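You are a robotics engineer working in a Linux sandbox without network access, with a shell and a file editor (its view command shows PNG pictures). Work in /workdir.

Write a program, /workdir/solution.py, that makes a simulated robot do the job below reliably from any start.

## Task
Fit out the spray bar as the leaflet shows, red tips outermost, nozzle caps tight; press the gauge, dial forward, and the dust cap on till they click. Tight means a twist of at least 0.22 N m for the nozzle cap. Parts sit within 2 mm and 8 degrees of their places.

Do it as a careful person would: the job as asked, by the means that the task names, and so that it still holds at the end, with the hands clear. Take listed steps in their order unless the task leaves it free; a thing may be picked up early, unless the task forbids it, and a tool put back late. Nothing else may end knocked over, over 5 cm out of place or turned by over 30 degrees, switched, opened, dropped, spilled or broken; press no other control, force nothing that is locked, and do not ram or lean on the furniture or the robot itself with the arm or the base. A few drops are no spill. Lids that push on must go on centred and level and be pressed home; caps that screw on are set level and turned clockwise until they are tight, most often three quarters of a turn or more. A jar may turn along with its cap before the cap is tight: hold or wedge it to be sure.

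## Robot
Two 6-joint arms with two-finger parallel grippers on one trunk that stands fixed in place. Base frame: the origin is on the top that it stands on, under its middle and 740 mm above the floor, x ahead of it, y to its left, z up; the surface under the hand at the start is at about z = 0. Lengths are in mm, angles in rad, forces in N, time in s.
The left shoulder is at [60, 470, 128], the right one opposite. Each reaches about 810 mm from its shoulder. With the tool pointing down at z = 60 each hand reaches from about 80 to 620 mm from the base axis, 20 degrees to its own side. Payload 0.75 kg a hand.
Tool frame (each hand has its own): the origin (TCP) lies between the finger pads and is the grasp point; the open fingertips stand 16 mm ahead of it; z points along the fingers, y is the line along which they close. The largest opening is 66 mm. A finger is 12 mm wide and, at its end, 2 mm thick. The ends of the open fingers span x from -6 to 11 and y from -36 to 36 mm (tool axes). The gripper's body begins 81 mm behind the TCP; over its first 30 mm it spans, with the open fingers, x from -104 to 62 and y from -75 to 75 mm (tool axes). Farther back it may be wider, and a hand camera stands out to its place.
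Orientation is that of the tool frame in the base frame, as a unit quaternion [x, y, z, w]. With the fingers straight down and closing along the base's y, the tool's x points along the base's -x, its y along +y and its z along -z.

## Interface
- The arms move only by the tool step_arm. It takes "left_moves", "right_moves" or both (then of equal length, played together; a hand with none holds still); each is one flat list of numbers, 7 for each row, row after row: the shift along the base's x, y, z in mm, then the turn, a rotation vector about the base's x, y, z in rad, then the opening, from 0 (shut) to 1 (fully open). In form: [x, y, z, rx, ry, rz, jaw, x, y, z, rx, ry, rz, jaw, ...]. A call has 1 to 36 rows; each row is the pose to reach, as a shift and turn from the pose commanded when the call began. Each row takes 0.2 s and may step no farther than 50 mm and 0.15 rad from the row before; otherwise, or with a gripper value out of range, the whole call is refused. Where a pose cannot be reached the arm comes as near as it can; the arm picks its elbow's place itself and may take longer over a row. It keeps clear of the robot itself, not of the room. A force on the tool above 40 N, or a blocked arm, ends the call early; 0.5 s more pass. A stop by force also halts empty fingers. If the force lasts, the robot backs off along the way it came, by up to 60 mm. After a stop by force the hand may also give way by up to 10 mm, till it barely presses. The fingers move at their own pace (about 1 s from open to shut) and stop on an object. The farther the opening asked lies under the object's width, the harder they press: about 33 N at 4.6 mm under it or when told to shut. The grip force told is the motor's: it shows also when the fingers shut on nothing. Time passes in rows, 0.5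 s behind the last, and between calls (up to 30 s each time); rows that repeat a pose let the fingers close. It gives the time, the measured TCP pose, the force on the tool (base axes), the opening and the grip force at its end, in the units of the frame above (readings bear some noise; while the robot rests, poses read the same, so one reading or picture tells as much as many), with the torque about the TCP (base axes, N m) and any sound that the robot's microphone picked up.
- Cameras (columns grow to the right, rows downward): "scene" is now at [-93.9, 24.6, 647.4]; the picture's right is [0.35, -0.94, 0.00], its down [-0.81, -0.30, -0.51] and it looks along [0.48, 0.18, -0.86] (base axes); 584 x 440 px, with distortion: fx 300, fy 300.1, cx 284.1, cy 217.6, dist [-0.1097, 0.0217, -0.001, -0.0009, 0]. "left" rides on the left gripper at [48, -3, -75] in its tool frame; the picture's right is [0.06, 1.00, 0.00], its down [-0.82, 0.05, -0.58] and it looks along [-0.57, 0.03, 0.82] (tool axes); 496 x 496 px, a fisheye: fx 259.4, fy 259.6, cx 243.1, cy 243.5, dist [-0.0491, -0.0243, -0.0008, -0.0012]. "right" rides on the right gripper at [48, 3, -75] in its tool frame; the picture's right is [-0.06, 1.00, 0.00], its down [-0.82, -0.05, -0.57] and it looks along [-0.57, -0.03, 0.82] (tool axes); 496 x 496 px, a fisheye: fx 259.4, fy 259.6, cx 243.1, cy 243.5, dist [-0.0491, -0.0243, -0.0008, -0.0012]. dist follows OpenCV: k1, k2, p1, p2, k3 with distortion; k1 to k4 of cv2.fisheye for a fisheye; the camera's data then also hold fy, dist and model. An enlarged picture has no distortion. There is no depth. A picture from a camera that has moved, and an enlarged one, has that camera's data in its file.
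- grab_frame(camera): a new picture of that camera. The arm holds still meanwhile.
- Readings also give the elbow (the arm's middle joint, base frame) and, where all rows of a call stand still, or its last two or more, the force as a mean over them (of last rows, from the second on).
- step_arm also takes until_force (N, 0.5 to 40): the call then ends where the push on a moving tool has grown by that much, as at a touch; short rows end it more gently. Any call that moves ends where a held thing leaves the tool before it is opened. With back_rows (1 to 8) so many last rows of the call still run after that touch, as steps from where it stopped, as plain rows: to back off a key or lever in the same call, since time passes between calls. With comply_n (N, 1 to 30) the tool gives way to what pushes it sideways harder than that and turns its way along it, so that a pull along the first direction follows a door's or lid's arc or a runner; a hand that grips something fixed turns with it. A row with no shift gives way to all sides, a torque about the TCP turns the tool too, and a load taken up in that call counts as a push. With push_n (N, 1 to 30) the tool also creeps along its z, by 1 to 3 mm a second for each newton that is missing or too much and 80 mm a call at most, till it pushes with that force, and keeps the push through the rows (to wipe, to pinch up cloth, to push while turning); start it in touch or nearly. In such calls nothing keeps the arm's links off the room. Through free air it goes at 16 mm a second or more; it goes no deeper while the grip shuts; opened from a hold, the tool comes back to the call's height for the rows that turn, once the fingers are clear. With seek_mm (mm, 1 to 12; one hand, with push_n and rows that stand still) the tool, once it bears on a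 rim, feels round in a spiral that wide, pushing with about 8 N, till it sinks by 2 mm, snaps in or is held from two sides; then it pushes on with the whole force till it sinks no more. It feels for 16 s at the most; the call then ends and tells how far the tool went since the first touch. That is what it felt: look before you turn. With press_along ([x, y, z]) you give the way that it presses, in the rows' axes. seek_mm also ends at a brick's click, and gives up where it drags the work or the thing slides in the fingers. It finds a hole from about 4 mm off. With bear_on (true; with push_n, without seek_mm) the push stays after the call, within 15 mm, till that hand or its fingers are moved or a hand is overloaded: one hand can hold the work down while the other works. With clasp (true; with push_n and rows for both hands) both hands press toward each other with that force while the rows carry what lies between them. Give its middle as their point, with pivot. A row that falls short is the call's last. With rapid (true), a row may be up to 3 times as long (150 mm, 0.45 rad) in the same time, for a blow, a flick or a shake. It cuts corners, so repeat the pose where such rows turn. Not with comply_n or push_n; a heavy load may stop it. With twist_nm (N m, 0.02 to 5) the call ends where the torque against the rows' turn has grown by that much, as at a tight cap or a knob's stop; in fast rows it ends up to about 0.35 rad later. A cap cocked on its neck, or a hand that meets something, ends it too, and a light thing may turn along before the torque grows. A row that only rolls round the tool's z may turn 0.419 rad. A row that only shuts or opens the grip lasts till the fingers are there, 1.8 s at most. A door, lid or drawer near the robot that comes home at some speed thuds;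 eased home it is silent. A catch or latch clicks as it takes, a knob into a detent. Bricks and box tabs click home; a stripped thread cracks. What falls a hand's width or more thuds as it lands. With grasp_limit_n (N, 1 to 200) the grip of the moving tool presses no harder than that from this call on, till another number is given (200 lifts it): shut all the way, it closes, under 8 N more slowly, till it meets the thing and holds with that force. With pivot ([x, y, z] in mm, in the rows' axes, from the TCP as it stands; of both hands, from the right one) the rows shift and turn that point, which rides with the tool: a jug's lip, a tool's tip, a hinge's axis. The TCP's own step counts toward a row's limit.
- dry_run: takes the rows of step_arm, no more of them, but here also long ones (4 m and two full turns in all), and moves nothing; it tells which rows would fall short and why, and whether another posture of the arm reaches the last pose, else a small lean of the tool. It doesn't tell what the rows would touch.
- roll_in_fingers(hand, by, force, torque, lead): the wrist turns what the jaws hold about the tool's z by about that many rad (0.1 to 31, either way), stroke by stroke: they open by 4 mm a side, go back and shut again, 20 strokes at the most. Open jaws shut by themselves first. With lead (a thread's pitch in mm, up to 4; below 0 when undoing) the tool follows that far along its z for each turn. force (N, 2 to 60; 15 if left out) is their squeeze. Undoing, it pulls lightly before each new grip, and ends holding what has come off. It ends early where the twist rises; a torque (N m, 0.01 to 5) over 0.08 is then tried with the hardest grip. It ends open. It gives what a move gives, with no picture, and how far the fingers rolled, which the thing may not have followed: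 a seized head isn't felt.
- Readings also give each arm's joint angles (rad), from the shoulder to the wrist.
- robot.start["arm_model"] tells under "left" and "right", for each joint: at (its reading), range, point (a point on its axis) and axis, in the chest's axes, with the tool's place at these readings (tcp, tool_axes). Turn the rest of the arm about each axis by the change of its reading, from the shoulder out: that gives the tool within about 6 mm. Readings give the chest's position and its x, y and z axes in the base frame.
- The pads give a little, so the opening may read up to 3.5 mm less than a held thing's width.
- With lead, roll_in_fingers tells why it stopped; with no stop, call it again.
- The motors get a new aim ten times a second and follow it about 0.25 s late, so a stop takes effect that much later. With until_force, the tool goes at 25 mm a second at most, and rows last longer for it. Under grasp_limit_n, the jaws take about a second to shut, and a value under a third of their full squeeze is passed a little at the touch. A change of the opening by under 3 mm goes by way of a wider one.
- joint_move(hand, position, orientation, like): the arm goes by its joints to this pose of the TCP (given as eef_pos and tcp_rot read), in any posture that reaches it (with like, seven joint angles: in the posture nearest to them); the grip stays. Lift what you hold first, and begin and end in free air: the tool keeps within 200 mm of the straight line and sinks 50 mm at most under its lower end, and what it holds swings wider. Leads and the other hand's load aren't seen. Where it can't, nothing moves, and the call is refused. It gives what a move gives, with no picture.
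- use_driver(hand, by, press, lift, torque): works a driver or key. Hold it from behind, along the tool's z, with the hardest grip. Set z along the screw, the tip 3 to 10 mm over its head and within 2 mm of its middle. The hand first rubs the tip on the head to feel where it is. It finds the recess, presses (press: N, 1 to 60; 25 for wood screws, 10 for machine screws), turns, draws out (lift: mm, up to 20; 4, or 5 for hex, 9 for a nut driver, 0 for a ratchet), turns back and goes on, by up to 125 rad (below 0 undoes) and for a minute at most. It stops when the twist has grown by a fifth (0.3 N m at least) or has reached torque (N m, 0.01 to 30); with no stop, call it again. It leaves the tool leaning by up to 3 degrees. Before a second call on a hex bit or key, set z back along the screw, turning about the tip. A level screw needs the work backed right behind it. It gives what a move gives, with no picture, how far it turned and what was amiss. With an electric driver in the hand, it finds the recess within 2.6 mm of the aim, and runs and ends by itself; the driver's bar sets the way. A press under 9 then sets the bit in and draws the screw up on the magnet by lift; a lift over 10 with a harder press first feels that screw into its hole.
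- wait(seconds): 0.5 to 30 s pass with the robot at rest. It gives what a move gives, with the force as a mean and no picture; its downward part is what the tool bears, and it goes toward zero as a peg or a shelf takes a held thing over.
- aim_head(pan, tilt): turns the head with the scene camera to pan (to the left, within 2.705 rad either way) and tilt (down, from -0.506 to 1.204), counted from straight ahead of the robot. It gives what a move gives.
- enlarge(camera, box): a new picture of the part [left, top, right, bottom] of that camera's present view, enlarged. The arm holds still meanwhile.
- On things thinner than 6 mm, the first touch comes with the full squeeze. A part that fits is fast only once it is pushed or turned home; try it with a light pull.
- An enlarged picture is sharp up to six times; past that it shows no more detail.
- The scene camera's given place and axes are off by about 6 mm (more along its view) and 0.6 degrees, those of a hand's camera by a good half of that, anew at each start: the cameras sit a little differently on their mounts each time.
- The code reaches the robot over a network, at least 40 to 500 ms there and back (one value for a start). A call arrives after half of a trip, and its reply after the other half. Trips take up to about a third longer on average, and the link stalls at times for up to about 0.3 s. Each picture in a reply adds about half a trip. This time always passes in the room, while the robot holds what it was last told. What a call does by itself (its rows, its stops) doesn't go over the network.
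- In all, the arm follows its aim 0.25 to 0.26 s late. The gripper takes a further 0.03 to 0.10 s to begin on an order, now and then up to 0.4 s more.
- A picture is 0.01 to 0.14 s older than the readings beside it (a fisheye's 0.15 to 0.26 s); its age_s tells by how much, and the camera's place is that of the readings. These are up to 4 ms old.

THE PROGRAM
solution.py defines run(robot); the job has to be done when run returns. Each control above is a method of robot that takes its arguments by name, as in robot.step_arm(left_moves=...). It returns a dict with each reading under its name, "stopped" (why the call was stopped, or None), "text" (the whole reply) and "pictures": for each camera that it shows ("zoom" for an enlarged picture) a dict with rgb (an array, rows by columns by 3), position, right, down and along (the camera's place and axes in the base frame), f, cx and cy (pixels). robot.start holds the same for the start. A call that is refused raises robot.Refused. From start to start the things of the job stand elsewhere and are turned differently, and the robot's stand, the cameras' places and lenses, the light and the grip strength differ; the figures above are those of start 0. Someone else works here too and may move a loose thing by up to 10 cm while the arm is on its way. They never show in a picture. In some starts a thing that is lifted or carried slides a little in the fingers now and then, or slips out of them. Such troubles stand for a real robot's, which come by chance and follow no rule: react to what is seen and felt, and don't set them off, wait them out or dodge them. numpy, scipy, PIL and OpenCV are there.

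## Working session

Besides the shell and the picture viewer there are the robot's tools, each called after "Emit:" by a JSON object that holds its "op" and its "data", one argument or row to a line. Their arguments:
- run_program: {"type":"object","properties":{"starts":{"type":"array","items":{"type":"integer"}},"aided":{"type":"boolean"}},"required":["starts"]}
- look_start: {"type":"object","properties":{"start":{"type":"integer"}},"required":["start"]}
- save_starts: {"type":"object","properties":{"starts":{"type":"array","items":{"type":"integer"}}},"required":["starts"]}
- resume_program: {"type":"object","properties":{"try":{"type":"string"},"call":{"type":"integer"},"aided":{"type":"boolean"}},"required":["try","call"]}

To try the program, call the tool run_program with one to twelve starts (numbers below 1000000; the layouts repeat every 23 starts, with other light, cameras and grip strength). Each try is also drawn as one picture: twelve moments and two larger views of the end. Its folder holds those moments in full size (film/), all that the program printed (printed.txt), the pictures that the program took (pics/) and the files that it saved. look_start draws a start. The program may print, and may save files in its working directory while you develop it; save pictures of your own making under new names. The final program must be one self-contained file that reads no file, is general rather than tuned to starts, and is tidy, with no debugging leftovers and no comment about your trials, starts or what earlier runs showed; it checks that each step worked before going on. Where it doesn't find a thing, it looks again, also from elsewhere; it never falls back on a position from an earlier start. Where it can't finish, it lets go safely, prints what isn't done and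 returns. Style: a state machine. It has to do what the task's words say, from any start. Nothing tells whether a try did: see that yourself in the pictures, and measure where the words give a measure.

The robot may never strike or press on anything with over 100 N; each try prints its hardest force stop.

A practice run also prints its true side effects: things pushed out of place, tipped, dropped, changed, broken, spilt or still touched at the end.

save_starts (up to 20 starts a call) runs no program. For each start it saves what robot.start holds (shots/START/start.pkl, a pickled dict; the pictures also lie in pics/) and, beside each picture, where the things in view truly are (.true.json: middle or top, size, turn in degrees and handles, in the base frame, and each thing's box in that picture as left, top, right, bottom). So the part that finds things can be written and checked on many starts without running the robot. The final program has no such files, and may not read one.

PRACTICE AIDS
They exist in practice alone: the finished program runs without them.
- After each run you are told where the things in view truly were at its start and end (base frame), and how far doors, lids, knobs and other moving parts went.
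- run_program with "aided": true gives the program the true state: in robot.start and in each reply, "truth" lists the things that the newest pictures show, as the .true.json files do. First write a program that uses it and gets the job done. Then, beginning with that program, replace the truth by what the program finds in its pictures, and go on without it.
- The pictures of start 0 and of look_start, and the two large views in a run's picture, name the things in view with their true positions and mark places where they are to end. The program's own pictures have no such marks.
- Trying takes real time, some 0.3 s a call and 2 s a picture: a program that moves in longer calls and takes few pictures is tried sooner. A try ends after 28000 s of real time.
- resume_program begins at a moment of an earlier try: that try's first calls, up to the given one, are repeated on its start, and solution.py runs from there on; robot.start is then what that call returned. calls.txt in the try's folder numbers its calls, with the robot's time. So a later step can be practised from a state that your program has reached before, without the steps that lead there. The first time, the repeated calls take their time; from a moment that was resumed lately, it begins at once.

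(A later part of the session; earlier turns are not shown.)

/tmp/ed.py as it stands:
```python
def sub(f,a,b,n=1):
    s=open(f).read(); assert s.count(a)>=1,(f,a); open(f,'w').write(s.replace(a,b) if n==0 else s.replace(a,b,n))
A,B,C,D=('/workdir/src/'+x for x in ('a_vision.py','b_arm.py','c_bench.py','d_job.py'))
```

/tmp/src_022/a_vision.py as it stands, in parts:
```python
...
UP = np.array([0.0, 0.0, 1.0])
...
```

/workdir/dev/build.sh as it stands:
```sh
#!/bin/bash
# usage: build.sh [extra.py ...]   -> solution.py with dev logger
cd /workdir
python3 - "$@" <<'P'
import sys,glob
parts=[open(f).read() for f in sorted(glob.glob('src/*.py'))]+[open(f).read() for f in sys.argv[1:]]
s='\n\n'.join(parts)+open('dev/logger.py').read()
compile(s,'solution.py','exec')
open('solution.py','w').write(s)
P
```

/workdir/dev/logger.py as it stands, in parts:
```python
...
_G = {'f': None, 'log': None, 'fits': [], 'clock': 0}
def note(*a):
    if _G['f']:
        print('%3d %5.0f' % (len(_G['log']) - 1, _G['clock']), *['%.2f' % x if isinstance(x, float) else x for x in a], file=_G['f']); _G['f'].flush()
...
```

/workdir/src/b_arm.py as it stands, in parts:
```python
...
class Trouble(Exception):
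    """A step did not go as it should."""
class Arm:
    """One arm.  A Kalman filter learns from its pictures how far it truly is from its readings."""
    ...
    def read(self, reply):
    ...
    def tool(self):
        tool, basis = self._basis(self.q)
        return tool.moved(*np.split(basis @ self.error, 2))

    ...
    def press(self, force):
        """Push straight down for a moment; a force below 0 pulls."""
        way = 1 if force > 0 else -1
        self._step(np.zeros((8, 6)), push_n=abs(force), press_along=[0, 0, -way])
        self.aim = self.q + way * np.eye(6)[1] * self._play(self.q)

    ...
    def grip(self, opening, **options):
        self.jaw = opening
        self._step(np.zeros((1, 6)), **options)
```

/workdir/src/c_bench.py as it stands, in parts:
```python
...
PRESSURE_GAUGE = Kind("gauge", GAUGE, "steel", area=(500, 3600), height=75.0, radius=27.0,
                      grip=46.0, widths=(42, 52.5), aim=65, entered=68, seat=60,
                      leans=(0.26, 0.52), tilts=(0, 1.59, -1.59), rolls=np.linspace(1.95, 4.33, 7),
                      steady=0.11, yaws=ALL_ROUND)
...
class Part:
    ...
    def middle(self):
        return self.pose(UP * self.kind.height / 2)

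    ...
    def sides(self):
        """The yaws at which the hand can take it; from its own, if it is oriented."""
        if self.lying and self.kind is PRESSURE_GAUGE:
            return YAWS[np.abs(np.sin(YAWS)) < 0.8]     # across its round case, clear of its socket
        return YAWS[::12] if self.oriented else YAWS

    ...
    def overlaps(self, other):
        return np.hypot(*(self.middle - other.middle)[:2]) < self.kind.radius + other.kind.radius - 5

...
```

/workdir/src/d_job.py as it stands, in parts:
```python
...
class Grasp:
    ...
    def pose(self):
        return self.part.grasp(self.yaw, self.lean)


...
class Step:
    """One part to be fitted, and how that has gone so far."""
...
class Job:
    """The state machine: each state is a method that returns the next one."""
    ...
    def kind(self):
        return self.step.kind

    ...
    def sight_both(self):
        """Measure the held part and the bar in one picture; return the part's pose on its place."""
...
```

View /tmp/m.png

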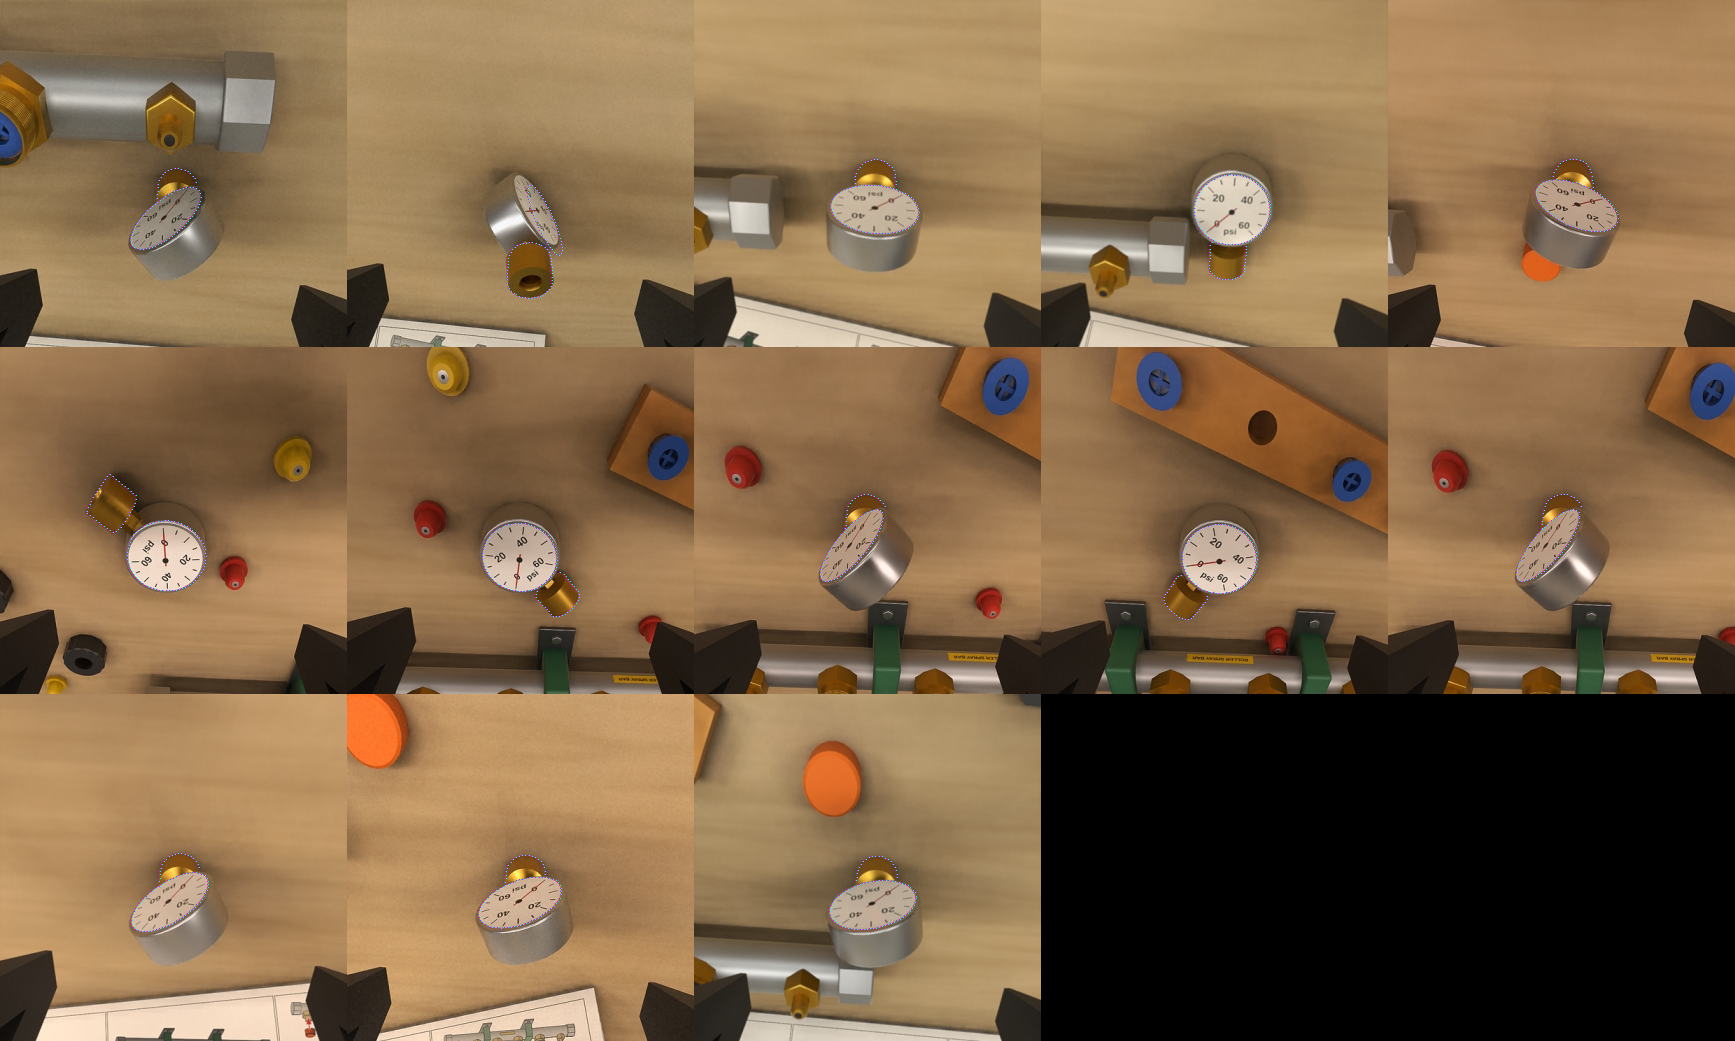

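```bash
cd /workdir && python3 - <<'P'
exec(open('/tmp/ed.py').read())
sub(C,'''        if self.lying and self.kind is PRESSURE_GAUGE:
''','''        if self.kind is PRESSURE_GAUGE and abs(self.pose.R[2, 0]) > 0.8:
''')
P
cat > dev/x6.py <<'P'
# realistic drops: the jaws open at a random row of the carry
MOST_SEARCHES = 4
_NAME = {'strainer': 'blue strainer', 'red tip': 'red cone tip', 'yellow tip': 'yellow cone tip', 'gauge': 'pressure gauge', 'dust cap': 'orange dust cap'}
_T = {'dropped': [], 'others': [], 'job': None, 'rows': None}
def leaflet_steps():
    return [Step(k, y) for k, y in TEST_STEPS]
_jinit = Job.__init__
def _job_init(self, robot):
    _jinit(self, robot); _T['job'] = self
    _T['rng'] = np.random.default_rng(int(robot.start['pictures']['scene']['rgb'].sum()) + SEED)
Job.__init__ = _job_init
_best = Job.best_grasp
def best_grasp(self, parts, favoured=None):
    return _best(self, [p for p in parts if not any(o.kind is p.kind and o.overlaps(p) for o in _T['others'])], favoured)
Job.best_grasp = best_grasp
_step0 = Arm._step
def _step(self, rows, **options):
    job = _T['job']
    if job.held is None or job.kind in _T['dropped'] or options or self.jaw:
        return _step0(self, rows, **options)
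    if _T['rows'] is None:
        _T['rows'] = int(_T['rng'].integers(1, MOST_ROWS)); _T['start'] = self.tool
    if _T['rows'] >= len(rows):
        _T['rows'] -= len(rows); return _step0(self, rows, **options)
    k, _T['rows'] = _T['rows'], None
    _T['dropped'].append(job.kind)
    _T['others'] += [p for p in job.bench.loose if p.kind is job.kind and np.hypot(*(p.middle - _T['start'].t)[:2]) > 25]
    rows = list(rows[:k + 2]); jaws = [0] * max(k - 1, 0); jaws += [min((self.opening + 8) / 66, 1)] * (len(rows) - len(jaws))
    self.read(self.robot.step_arm(**{self.hand + '_moves': np.c_[rows, jaws].ravel().tolist()})); self.aim = self.q
    note('DROP at', self.tool.t.round())
    self.grip(0)
    raise Trouble('forced drop')
Arm._step = _step
_survey = Job.survey
def survey(self):
    state = _survey(self)
    r = [l[2] for l in _G['log'] if l[0] == 'grab_frame'][-1]
    note('TRUE', [(t['centre'], t['tilt']) for t in r.get('truth', []) if t['name'] == _NAME.get(self.kind.name, self.kind.name)
                  and not any(np.hypot(*(o.middle[:2] - t['centre'][:2])) < 20 for o in _T['others'])])
    return state
Job.survey = survey
_withdraw = Job.withdraw
def withdraw(self):
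    if self.steps and self.steps[0].hopeless:
        print('GAVE UP', self.steps.pop(0).kind.name)
    return _withdraw(self)
Job.withdraw = withdraw
_click = Job.click
def click(self):
    state = _click(self)
    if PULL and self.step.fast:
        self.arm.press(-4); note('PULL', self.sight_both().t, self.arm.reply[self.arm.hand + '_wrist_force'], self.held.t)
    return state
Job.click = click
P
cat > dev/cfg.py <<'P'
TEST_STEPS, MOST_ROWS, SEED, PULL = [(PRESSURE_GAUGE, 176)], 26, 0, True
P
dev/build.sh dev/cfg.py dev/x6.py
```

```text
(no output)
```

Emit:
{"op": "run_program", "data": {
  "starts": [0,2,3,5,7,8,11,14,17],
  "aided": true
}}

```text
start 0: the program ran to its end; ended at 66 s after 40 calls; force stops 0; side effects: none; picture: runs/023_start0/film.png
truly, at the start (base frame, mm): blue strainer middle [95.0, 313.0, 16.0], turned -71.0 degrees; blue strainer middle [112.0, 266.0, 16.0], turned -71.0 degrees; blue strainer middle [128.0, 219.0, 16.0], turned -71.0 degrees; blue strainer middle [145.0, 171.0, 16.0], turned -71.0 degrees; red cone tip middle [207.0, 147.0, 10.0], turned -57.0 degrees; yellow cone tip middle [71.0, 85.0, 10.0], turned -64.0 degrees; yellow cone tip middle [244.0, -155.0, 10.0], turned -68.0 degrees; red cone tip middle [227.0, 48.0, 10.0], turned -79.0 degrees; nozzle cap middle [136.0, -132.0, 9.0], turned -85.0 degrees; nozzle cap middle [250.0, -83.0, 9.0], turned -102.0 degrees; nozzle cap middle [386.0, -30.0, 9.0], turned -71.0 degrees; nozzle cap middle [314.0, -151.0, 9.0], turned -117.0 degrees; pressure gauge middle [435.0, 455.0, 38.0], turned -81.0 degrees; orange dust cap middle [211.0, 378.0, 9.0], turned -79.0 degrees; strainer rack middle [120.0, 242.0, 7.0], turned -71.0 degrees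; leaflet middle [614.0, 394.0, 133.0], turned -98.0 degrees
truly, at the end (base frame, mm): blue strainer middle [95.0, 313.0, 16.0], turned -71.0 degrees; blue strainer middle [112.0, 266.0, 16.0], turned -71.0 degrees; blue strainer middle [128.0, 219.0, 16.0], turned -71.0 degrees; blue strainer middle [145.0, 171.0, 16.0], turned -71.0 degrees; red cone tip middle [207.0, 147.0, 10.0], turned -57.0 degrees; yellow cone tip middle [71.0, 85.0, 10.0], turned -64.0 degrees; yellow cone tip middle [244.0, -155.0, 10.0], turned -68.0 degrees; red cone tip middle [227.0, 48.0, 10.0], turned -79.0 degrees; nozzle cap middle [136.0, -132.0, 9.0], turned -85.0 degrees; nozzle cap middle [250.0, -83.0, 9.0], turned -102.0 degrees; nozzle cap middle [386.0, -30.0, 9.0], turned -71.0 degrees; nozzle cap middle [314.0, -151.0, 9.0], turned -117.0 degrees; pressure gauge middle [300.0, 326.0, 98.0], turned -96.0 degrees; orange dust cap middle [211.0, 378.0, 9.0], turned -79.0 degrees; strainer rack middle [120.0, 242.0, 7.0], turned -71.0 degrees; leaflet middle [614.0, 394.0, 133.0], turned -98.0 degrees
gauge: forced drop

start 2: the program ran to its end; ended at 300 s after 171 calls; force stops 0; side effects: none; picture: runs/023_start2/film.png
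truly, at the start (base frame, mm): blue strainer middle [187.0, 381.0, 16.0], turned -118.0 degrees; blue strainer middle [163.0, 337.0, 16.0], turned -118.0 degrees; blue strainer middle [139.0, 293.0, 16.0], turned -118.0 degrees; blue strainer middle [115.0, 249.0, 16.0], turned -118.0 degrees; red cone tip middle [122.0, 166.0, 10.0], turned -98.0 degrees; yellow cone tip middle [216.0, -36.0, 10.0], turned -61.0 degrees; yellow cone tip middle [280.0, -90.0, 10.0], turned -68.0 degrees; red cone tip middle [173.0, 56.0, 10.0], turned -114.0 degrees; nozzle cap middle [106.0, -175.0, 9.0], turned -55.0 degrees; nozzle cap middle [134.0, -42.0, 9.0], turned -54.0 degrees; nozzle cap middle [451.0, -50.0, 9.0], turned -122.0 degrees; nozzle cap middle [384.0, -238.0, 9.0], turned -116.0 degrees; pressure gauge middle [286.0, 449.0, 38.0], turned -100.0 degrees; orange dust cap middle [216.0, 509.0, 9.0], turned -124.0 degrees; leaflet middle [489.0, 373.0, 133.0], turned -102.0 degrees; strainer rack middle [151.0, 315.0, 7.0], turned -118.0 degrees
truly, at the end (base frame, mm): blue strainer middle [187.0, 381.0, 16.0], turned -118.0 degrees; blue strainer middle [163.0, 337.0, 16.0], turned -118.0 degrees; blue strainer middle [139.0, 293.0, 16.0], turned -118.0 degrees; blue strainer middle [115.0, 249.0, 16.0], turned -118.0 degrees; red cone tip middle [122.0, 166.0, 10.0], turned -98.0 degrees; yellow cone tip middle [216.0, -36.0, 10.0], turned -61.0 degrees; yellow cone tip middle [280.0, -90.0, 10.0], turned -68.0 degrees; red cone tip middle [173.0, 56.0, 10.0], turned -114.0 degrees; nozzle cap middle [106.0, -175.0, 9.0], turned -55.0 degrees; nozzle cap middle [134.0, -42.0, 9.0], turned -54.0 degrees; nozzle cap middle [451.0, -50.0, 9.0], turned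 -122.0 degrees; nozzle cap middle [384.0, -238.0, 9.0], turned -116.0 degrees; pressure gauge middle [300.0, 326.0, 99.0], turned -90.0 degrees; orange dust cap middle [216.0, 509.0, 9.0], turned -124.0 degrees; leaflet middle [491.0, 373.0, 133.0], turned -101.0 degrees; strainer rack middle [151.0, 315.0, 7.0], turned -118.0 degrees
gauge: forced drop
gauge: it is not in its place

start 3: the program ran to its end; ended at 104 s after 80 calls; force stops 0; side effects: none; picture: runs/023_start3/film.png
truly, at the start (base frame, mm): blue strainer middle [171.0, 287.0, 16.0], turned -58.0 degrees; blue strainer middle [197.0, 245.0, 16.0], turned -58.0 degrees; blue strainer middle [223.0, 202.0, 16.0], turned -58.0 degrees; blue strainer middle [250.0, 160.0, 16.0], turned -58.0 degrees; red cone tip middle [128.0, 92.0, 10.0], turned -94.0 degrees; yellow cone tip middle [71.0, 62.0, 10.0], turned -112.0 degrees; yellow cone tip middle [163.0, -76.0, 10.0], turned -84.0 degrees; red cone tip middle [179.0, 87.0, 10.0], turned -78.0 degrees; nozzle cap middle [196.0, -171.0, 9.0], turned -93.0 degrees; nozzle cap middle [337.0, -77.0, 9.0], turned -111.0 degrees; nozzle cap middle [323.0, -185.0, 9.0], turned -117.0 degrees; nozzle cap middle [295.0, -243.0, 9.0], turned -94.0 degrees; pressure gauge middle [443.0, 396.0, 38.0], turned -115.0 degrees; orange dust cap middle [271.0, 442.0, 9.0], turned -60.0 degrees; leaflet middle [596.0, 375.0, 133.0], turned -86.0 degrees; strainer rack middle [210.0, 223.0, 7.0], turned -58.0 degrees
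truly, at the end (base frame, mm): blue strainer middle [171.0, 287.0, 16.0], turned -58.0 degrees; blue strainer middle [197.0, 245.0, 16.0], turned -58.0 degrees; blue strainer middle [223.0, 202.0, 16.0], turned -58.0 degrees; blue strainer middle [250.0, 160.0, 16.0], turned -58.0 degrees; red cone tip middle [128.0, 92.0, 10.0], turned -94.0 degrees; yellow cone tip middle [71.0, 62.0, 10.0], turned -112.0 degrees; yellow cone tip middle [163.0, -76.0, 10.0], turned -84.0 degrees; red cone tip middle [179.0, 87.0, 10.0], turned -78.0 degrees; nozzle cap middle [196.0, -171.0, 9.0], turned -93.0 degrees; nozzle cap middle [337.0, -77.0, 9.0], turned -111.0 degrees; nozzle cap middle [323.0, -185.0, 9.0], turned -117.0 degrees; nozzle cap middle [295.0, -243.0, 9.0], turned -94.0 degrees; pressure gauge middle [300.0, 326.0, 99.0], turned -90.0 degrees; orange dust cap middle [271.0, 442.0, 9.0], turned -60.0 degrees; strainer rack middle [210.0, 223.0, 7.0], turned -58.0 degrees; leaflet middle [596.0, 375.0, 133.0], turned -86.0 degrees
gauge: forced drop
gauge: it is not in its place

start 5: the program ran to its end; ended at 80 s after 60 calls; force stops 0; side effects: none; picture: runs/023_start5/film.png
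truly, at the start (base frame, mm): blue strainer middle [235.0, 408.0, 16.0], turned -118.0 degrees; blue strainer middle [212.0, 364.0, 16.0], turned -118.0 degrees; blue strainer middle [189.0, 320.0, 16.0], turned -118.0 degrees; blue strainer middle [165.0, 276.0, 16.0], turned -118.0 degrees; red cone tip middle [261.0, 14.0, 10.0], turned -127.0 degrees; yellow cone tip middle [110.0, -10.0, 10.0], turned -62.0 degrees; yellow cone tip middle [182.0, -81.0, 10.0], turned -114.0 degrees; red cone tip middle [132.0, 112.0, 10.0], turned -78.0 degrees; nozzle cap middle [132.0, -69.0, 9.0], turned -75.0 degrees; nozzle cap middle [218.0, -144.0, 9.0], turned -105.0 degrees; nozzle cap middle [393.0, -67.0, 9.0], turned -90.0 degrees; nozzle cap middle [282.0, -153.0, 9.0], turned -86.0 degrees; pressure gauge middle [303.0, 416.0, 38.0], turned -116.0 degrees; orange dust cap middle [314.0, 529.0, 9.0], turned -115.0 degrees; leaflet middle [505.0, 347.0, 133.0], turned -106.0 degrees; strainer rack middle [200.0, 342.0, 7.0], turned -118.0 degrees
truly, at the end (base frame, mm): blue strainer middle [235.0, 408.0, 16.0], turned -118.0 degrees; blue strainer middle [212.0, 364.0, 16.0], turned -118.0 degrees; blue strainer middle [189.0, 320.0, 16.0], turned -118.0 degrees; blue strainer middle [165.0, 276.0, 16.0], turned -118.0 degrees; red cone tip middle [261.0, 14.0, 10.0], turned -127.0 degrees; yellow cone tip middle [110.0, -10.0, 10.0], turned -62.0 degrees; yellow cone tip middle [182.0, -81.0, 10.0], turned -114.0 degrees; red cone tip middle [132.0, 112.0, 10.0], turned -78.0 degrees; nozzle cap middle [132.0, -69.0, 9.0], turned -75.0 degrees; nozzle cap middle [218.0, -144.0, 9.0], turned -105.0 degrees; nozzle cap middle [393.0, -67.0, 9.0], turned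 -90.0 degrees; nozzle cap middle [282.0, -153.0, 9.0], turned -86.0 degrees; pressure gauge middle [300.0, 326.0, 99.0], turned -90.0 degrees; orange dust cap middle [314.0, 529.0, 9.0], turned -115.0 degrees; strainer rack middle [200.0, 342.0, 7.0], turned -118.0 degrees; leaflet middle [505.0, 347.0, 133.0], turned -106.0 degrees
gauge: forced drop

start 7: the program ran to its end; ended at 55 s after 38 calls; force stops 0; side effects: none; picture: runs/023_start7/film.png
truly, at the start (base frame, mm): blue strainer middle [55.0, 310.0, 16.0], turned -74.0 degrees; blue strainer middle [68.0, 262.0, 16.0], turned -74.0 degrees; blue strainer middle [82.0, 214.0, 16.0], turned -74.0 degrees; blue strainer middle [96.0, 166.0, 16.0], turned -74.0 degrees; red cone tip middle [209.0, 139.0, 10.0], turned -93.0 degrees; yellow cone tip middle [135.0, -5.0, 10.0], turned -89.0 degrees; yellow cone tip middle [248.0, 25.0, 10.0], turned -59.0 degrees; red cone tip middle [198.0, 48.0, 10.0], turned -110.0 degrees; nozzle cap middle [265.0, -57.0, 9.0], turned -98.0 degrees; nozzle cap middle [215.0, -153.0, 9.0], turned -75.0 degrees; nozzle cap middle [344.0, -165.0, 9.0], turned -86.0 degrees; nozzle cap middle [260.0, -241.0, 9.0], turned -82.0 degrees; pressure gauge middle [254.0, 377.0, 38.0], turned -87.0 degrees; orange dust cap middle [221.0, 488.0, 9.0], turned -75.0 degrees; leaflet middle [446.0, 411.0, 133.0], turned -89.0 degrees; strainer rack middle [75.0, 238.0, 7.0], turned -74.0 degrees
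truly, at the end (base frame, mm): blue strainer middle [55.0, 310.0, 16.0], turned -74.0 degrees; blue strainer middle [68.0, 262.0, 16.0], turned -74.0 degrees; blue strainer middle [82.0, 214.0, 16.0], turned -74.0 degrees; blue strainer middle [96.0, 166.0, 16.0], turned -74.0 degrees; red cone tip middle [209.0, 139.0, 10.0], turned -93.0 degrees; yellow cone tip middle [135.0, -5.0, 10.0], turned -89.0 degrees; yellow cone tip middle [248.0, 25.0, 10.0], turned -59.0 degrees; red cone tip middle [198.0, 48.0, 10.0], turned -110.0 degrees; nozzle cap middle [265.0, -57.0, 9.0], turned -98.0 degrees; nozzle cap middle [215.0, -153.0, 9.0], turned -75.0 degrees; nozzle cap middle [344.0, -165.0, 9.0], turned -86.0 degrees; nozzle cap middle [260.0, -241.0, 9.0], turned -82.0 degrees; pressure gauge middle [300.0, 326.0, 98.0], turned -94.0 degrees; orange dust cap middle [221.0, 488.0, 9.0], turned -75.0 degrees; leaflet middle [446.0, 411.0, 133.0], turned -89.0 degrees; strainer rack middle [75.0, 238.0, 7.0], turned -74.0 degrees
gauge: the left arm: stopped in row 1 (left hand): the held thing left the tool; the commanded pose is now the measured one

start 8: the program ran to its end; ended at 158 s after 100 calls; force stops 0; side effects: none; picture: runs/023_start8/film.png
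truly, at the start (base frame, mm): blue strainer middle [246.0, 408.0, 16.0], turned -122.0 degrees; blue strainer middle [219.0, 365.0, 16.0], turned -122.0 degrees; blue strainer middle [193.0, 323.0, 16.0], turned -122.0 degrees; blue strainer middle [166.0, 281.0, 16.0], turned -122.0 degrees; red cone tip middle [223.0, 167.0, 10.0], turned -102.0 degrees; yellow cone tip middle [256.0, -14.0, 10.0], turned -111.0 degrees; yellow cone tip middle [138.0, -8.0, 10.0], turned -54.0 degrees; red cone tip middle [88.0, 102.0, 10.0], turned -103.0 degrees; nozzle cap middle [139.0, -155.0, 9.0], turned -119.0 degrees; nozzle cap middle [317.0, -91.0, 9.0], turned -85.0 degrees; nozzle cap middle [446.0, -144.0, 9.0], turned -72.0 degrees; nozzle cap middle [288.0, -166.0, 9.0], turned -61.0 degrees; pressure gauge middle [358.0, 339.0, 38.0], turned -65.0 degrees; orange dust cap middle [339.0, 496.0, 9.0], turned -100.0 degrees; strainer rack middle [206.0, 344.0, 7.0], turned -122.0 degrees; leaflet middle [593.0, 436.0, 133.0], turned -96.0 degrees
truly, at the end (base frame, mm): blue strainer middle [246.0, 408.0, 16.0], turned -122.0 degrees; blue strainer middle [219.0, 365.0, 16.0], turned -122.0 degrees; blue strainer middle [193.0, 323.0, 16.0], turned -122.0 degrees; blue strainer middle [166.0, 281.0, 16.0], turned -122.0 degrees; red cone tip middle [223.0, 167.0, 10.0], turned -102.0 degrees; yellow cone tip middle [256.0, -14.0, 10.0], turned -111.0 degrees; yellow cone tip middle [138.0, -8.0, 10.0], turned -54.0 degrees; red cone tip middle [88.0, 102.0, 10.0], turned -103.0 degrees; nozzle cap middle [139.0, -155.0, 9.0], turned -119.0 degrees; nozzle cap middle [317.0, -91.0, 9.0], turned -85.0 degrees; nozzle cap middle [446.0, -144.0, 9.0], turned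 -72.0 degrees; nozzle cap middle [288.0, -166.0, 9.0], turned -61.0 degrees; pressure gauge middle [341.0, 293.0, 23.0], turned -29.0 degrees; orange dust cap middle [339.0, 496.0, 9.0], turned -100.0 degrees; strainer rack middle [206.0, 344.0, 7.0], turned -122.0 degrees; leaflet middle [593.0, 436.0, 133.0], turned -96.0 degrees
gauge: forced drop
gauge: it is not in its place
gauge: it is not where it seemed to be
gauge: it is not where it seemed to be
gauge: none is to be found within reach
GAVE UP gauge

start 11: the program ran to its end; ended at 116 s after 74 calls; force stops 0; side effects: none; picture: runs/023_start11/film.png
truly, at the start (base frame, mm): blue strainer middle [184.0, 281.0, 16.0], turned -63.0 degrees; blue strainer middle [207.0, 237.0, 16.0], turned -63.0 degrees; blue strainer middle [230.0, 192.0, 16.0], turned -63.0 degrees; blue strainer middle [252.0, 148.0, 16.0], turned -63.0 degrees; red cone tip middle [123.0, 114.0, 10.0], turned -53.0 degrees; yellow cone tip middle [210.0, -33.0, 10.0], turned -96.0 degrees; yellow cone tip middle [172.0, -75.0, 10.0], turned -78.0 degrees; red cone tip middle [251.0, -4.0, 10.0], turned -58.0 degrees; nozzle cap middle [76.0, -154.0, 9.0], turned -68.0 degrees; nozzle cap middle [360.0, -74.0, 9.0], turned -100.0 degrees; nozzle cap middle [296.0, -97.0, 9.0], turned -111.0 degrees; nozzle cap middle [295.0, -256.0, 9.0], turned -96.0 degrees; pressure gauge middle [365.0, 374.0, 38.0], turned -63.0 degrees; orange dust cap middle [226.0, 462.0, 9.0], turned -53.0 degrees; strainer rack middle [218.0, 214.0, 7.0], turned -63.0 degrees; leaflet middle [623.0, 395.0, 133.0], turned -85.0 degrees
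truly, at the end (base frame, mm): blue strainer middle [184.0, 281.0, 16.0], turned -63.0 degrees; blue strainer middle [207.0, 237.0, 16.0], turned -63.0 degrees; blue strainer middle [230.0, 192.0, 16.0], turned -63.0 degrees; blue strainer middle [252.0, 148.0, 16.0], turned -63.0 degrees; red cone tip middle [123.0, 114.0, 10.0], turned -53.0 degrees; yellow cone tip middle [210.0, -33.0, 10.0], turned -96.0 degrees; yellow cone tip middle [172.0, -75.0, 10.0], turned -78.0 degrees; red cone tip middle [251.0, -4.0, 10.0], turned -58.0 degrees; nozzle cap middle [76.0, -154.0, 9.0], turned -68.0 degrees; nozzle cap middle [360.0, -74.0, 9.0], turned -100.0 degrees; nozzle cap middle [296.0, -97.0, 9.0], turned -111.0 degrees; nozzle cap middle [295.0, -256.0, 9.0], turned -96.0 degrees; pressure gauge middle [300.0, 326.0, 99.0], turned -89.0 degrees; orange dust cap middle [226.0, 462.0, 9.0], turned -53.0 degrees; strainer rack middle [218.0, 214.0, 7.0], turned -63.0 degrees; leaflet middle [623.0, 395.0, 133.0], turned -85.0 degrees
gauge: forced drop
gauge: it is not in its place

start 14: the program ran to its end; ended at 102 s after 70 calls; force stops 0; side effects: none; picture: runs/023_start14/film.png
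truly, at the start (base frame, mm): blue strainer middle [178.0, 263.0, 16.0], turned -122.0 degrees; blue strainer middle [152.0, 221.0, 16.0], turned -122.0 degrees; blue strainer middle [125.0, 178.0, 16.0], turned -122.0 degrees; blue strainer middle [99.0, 136.0, 16.0], turned -122.0 degrees; red cone tip middle [186.0, 58.0, 10.0], turned -124.0 degrees; yellow cone tip middle [232.0, -20.0, 10.0], turned -108.0 degrees; yellow cone tip middle [181.0, -73.0, 10.0], turned -77.0 degrees; red cone tip middle [132.0, 54.0, 10.0], turned -78.0 degrees; nozzle cap middle [115.0, -73.0, 9.0], turned -126.0 degrees; nozzle cap middle [203.0, -165.0, 9.0], turned -58.0 degrees; nozzle cap middle [277.0, -91.0, 9.0], turned -88.0 degrees; nozzle cap middle [375.0, -225.0, 9.0], turned -65.0 degrees; pressure gauge middle [249.0, 368.0, 38.0], turned -77.0 degrees; orange dust cap middle [197.0, 343.0, 9.0], turned -108.0 degrees; leaflet middle [473.0, 369.0, 133.0], turned -93.0 degrees; strainer rack middle [139.0, 199.0, 7.0], turned -122.0 degrees
truly, at the end (base frame, mm): blue strainer middle [178.0, 263.0, 16.0], turned -122.0 degrees; blue strainer middle [152.0, 221.0, 16.0], turned -122.0 degrees; blue strainer middle [125.0, 178.0, 16.0], turned -122.0 degrees; blue strainer middle [99.0, 136.0, 16.0], turned -122.0 degrees; red cone tip middle [186.0, 58.0, 10.0], turned -124.0 degrees; yellow cone tip middle [232.0, -20.0, 10.0], turned -108.0 degrees; yellow cone tip middle [181.0, -73.0, 10.0], turned -77.0 degrees; red cone tip middle [132.0, 54.0, 10.0], turned -78.0 degrees; nozzle cap middle [115.0, -73.0, 9.0], turned -126.0 degrees; nozzle cap middle [203.0, -165.0, 9.0], turned -58.0 degrees; nozzle cap middle [277.0, -91.0, 9.0], turned -88.0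 degrees; nozzle cap middle [375.0, -225.0, 9.0], turned -65.0 degrees; pressure gauge middle [300.0, 326.0, 99.0], turned -90.0 degrees; orange dust cap middle [197.0, 343.0, 9.0], turned -108.0 degrees; leaflet middle [473.0, 369.0, 133.0], turned -93.0 degrees; strainer rack middle [139.0, 199.0, 7.0], turned -122.0 degrees
gauge: forced drop
gauge: it is not in its place

start 17: the program ran to its end; ended at 61 s after 41 calls; force stops 0; side effects: none; picture: runs/023_start17/film.png
truly, at the start (base frame, mm): blue strainer middle [214.0, 331.0, 16.0], turned -121.0 degrees; blue strainer middle [188.0, 289.0, 16.0], turned -121.0 degrees; blue strainer middle [162.0, 246.0, 16.0], turned -121.0 degrees; blue strainer middle [136.0, 203.0, 16.0], turned -121.0 degrees; red cone tip middle [169.0, 90.0, 10.0], turned -63.0 degrees; yellow cone tip middle [235.0, 45.0, 10.0], turned -63.0 degrees; yellow cone tip middle [120.0, -53.0, 10.0], turned -57.0 degrees; red cone tip middle [205.0, -2.0, 10.0], turned -102.0 degrees; nozzle cap middle [86.0, -152.0, 9.0], turned -104.0 degrees; nozzle cap middle [241.0, -67.0, 9.0], turned -56.0 degrees; nozzle cap middle [316.0, -156.0, 9.0], turned -112.0 degrees; nozzle cap middle [181.0, -175.0, 9.0], turned -107.0 degrees; pressure gauge middle [291.0, 428.0, 38.0], turned -72.0 degrees; orange dust cap middle [197.0, 458.0, 9.0], turned -86.0 degrees; leaflet middle [496.0, 469.0, 133.0], turned -77.0 degrees; strainer rack middle [175.0, 267.0, 7.0], turned -121.0 degrees
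truly, at the end (base frame, mm): blue strainer middle [214.0, 331.0, 16.0], turned -121.0 degrees; blue strainer middle [188.0, 289.0, 16.0], turned -121.0 degrees; blue strainer middle [162.0, 246.0, 16.0], turned -121.0 degrees; blue strainer middle [136.0, 203.0, 16.0], turned -121.0 degrees; red cone tip middle [169.0, 90.0, 10.0], turned -63.0 degrees; yellow cone tip middle [235.0, 45.0, 10.0], turned -63.0 degrees; yellow cone tip middle [120.0, -53.0, 10.0], turned -57.0 degrees; red cone tip middle [205.0, -2.0, 10.0], turned -102.0 degrees; nozzle cap middle [86.0, -152.0, 9.0], turned -104.0 degrees; nozzle cap middle [241.0, -67.0, 9.0], turned -56.0 degrees; nozzle cap middle [316.0, -156.0, 9.0], turned -112.0 degrees; nozzle cap middle [181.0, -175.0, 9.0], turned -107.0 degrees; pressure gauge middle [300.0, 326.0, 98.0], turned -90.0 degrees; orange dust cap middle [197.0, 458.0, 9.0], turned -86.0 degrees; leaflet middle [496.0, 469.0, 133.0], turned -77.0 degrees; strainer rack middle [175.0, 267.0, 7.0], turned -121.0 degrees
gauge: forced drop
```

```bash
cd /workdir && ls && ls runs | tail -15 && wc -l src/*.py && cat dev/build.sh && cat /tmp/ed.py
```

```text
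dev
pics
runs
shots
solution.py
src
start0
tools
022_start24
022_start26
022_start31
022_start32
022_start37
022_start39
023_start0
023_start11
023_start14
023_start17
023_start2
023_start3
023_start5
023_start7
023_start8
  474 src/a_vision.py
  277 src/b_arm.py
  298 src/c_bench.py
  576 src/d_job.py
 1625 total
#!/bin/bash
# usage: build.sh [extra.py ...]   -> solution.py with dev logger
cd /workdir
python3 - "$@" <<'P'
import sys,glob
parts=[open(f).read() for f in sorted(glob.glob('src/*.py'))]+[open(f).read() for f in sys.argv[1:]]
s='\n\n'.join(parts)+open('dev/logger.py').read()
compile(s,'solution.py','exec')
open('solution.py','w').write(s)
P
def sub(f,a,b,n=1):
    s=open(f).read(); assert s.count(a)>=1,(f,a); open(f,'w').write(s.replace(a,b) if n==0 else s.replace(a,b,n))
A,B,C,D=('/workdir/src/'+x for x in ('a_vision.py','b_arm.py','c_bench.py','d_job.py'))
```

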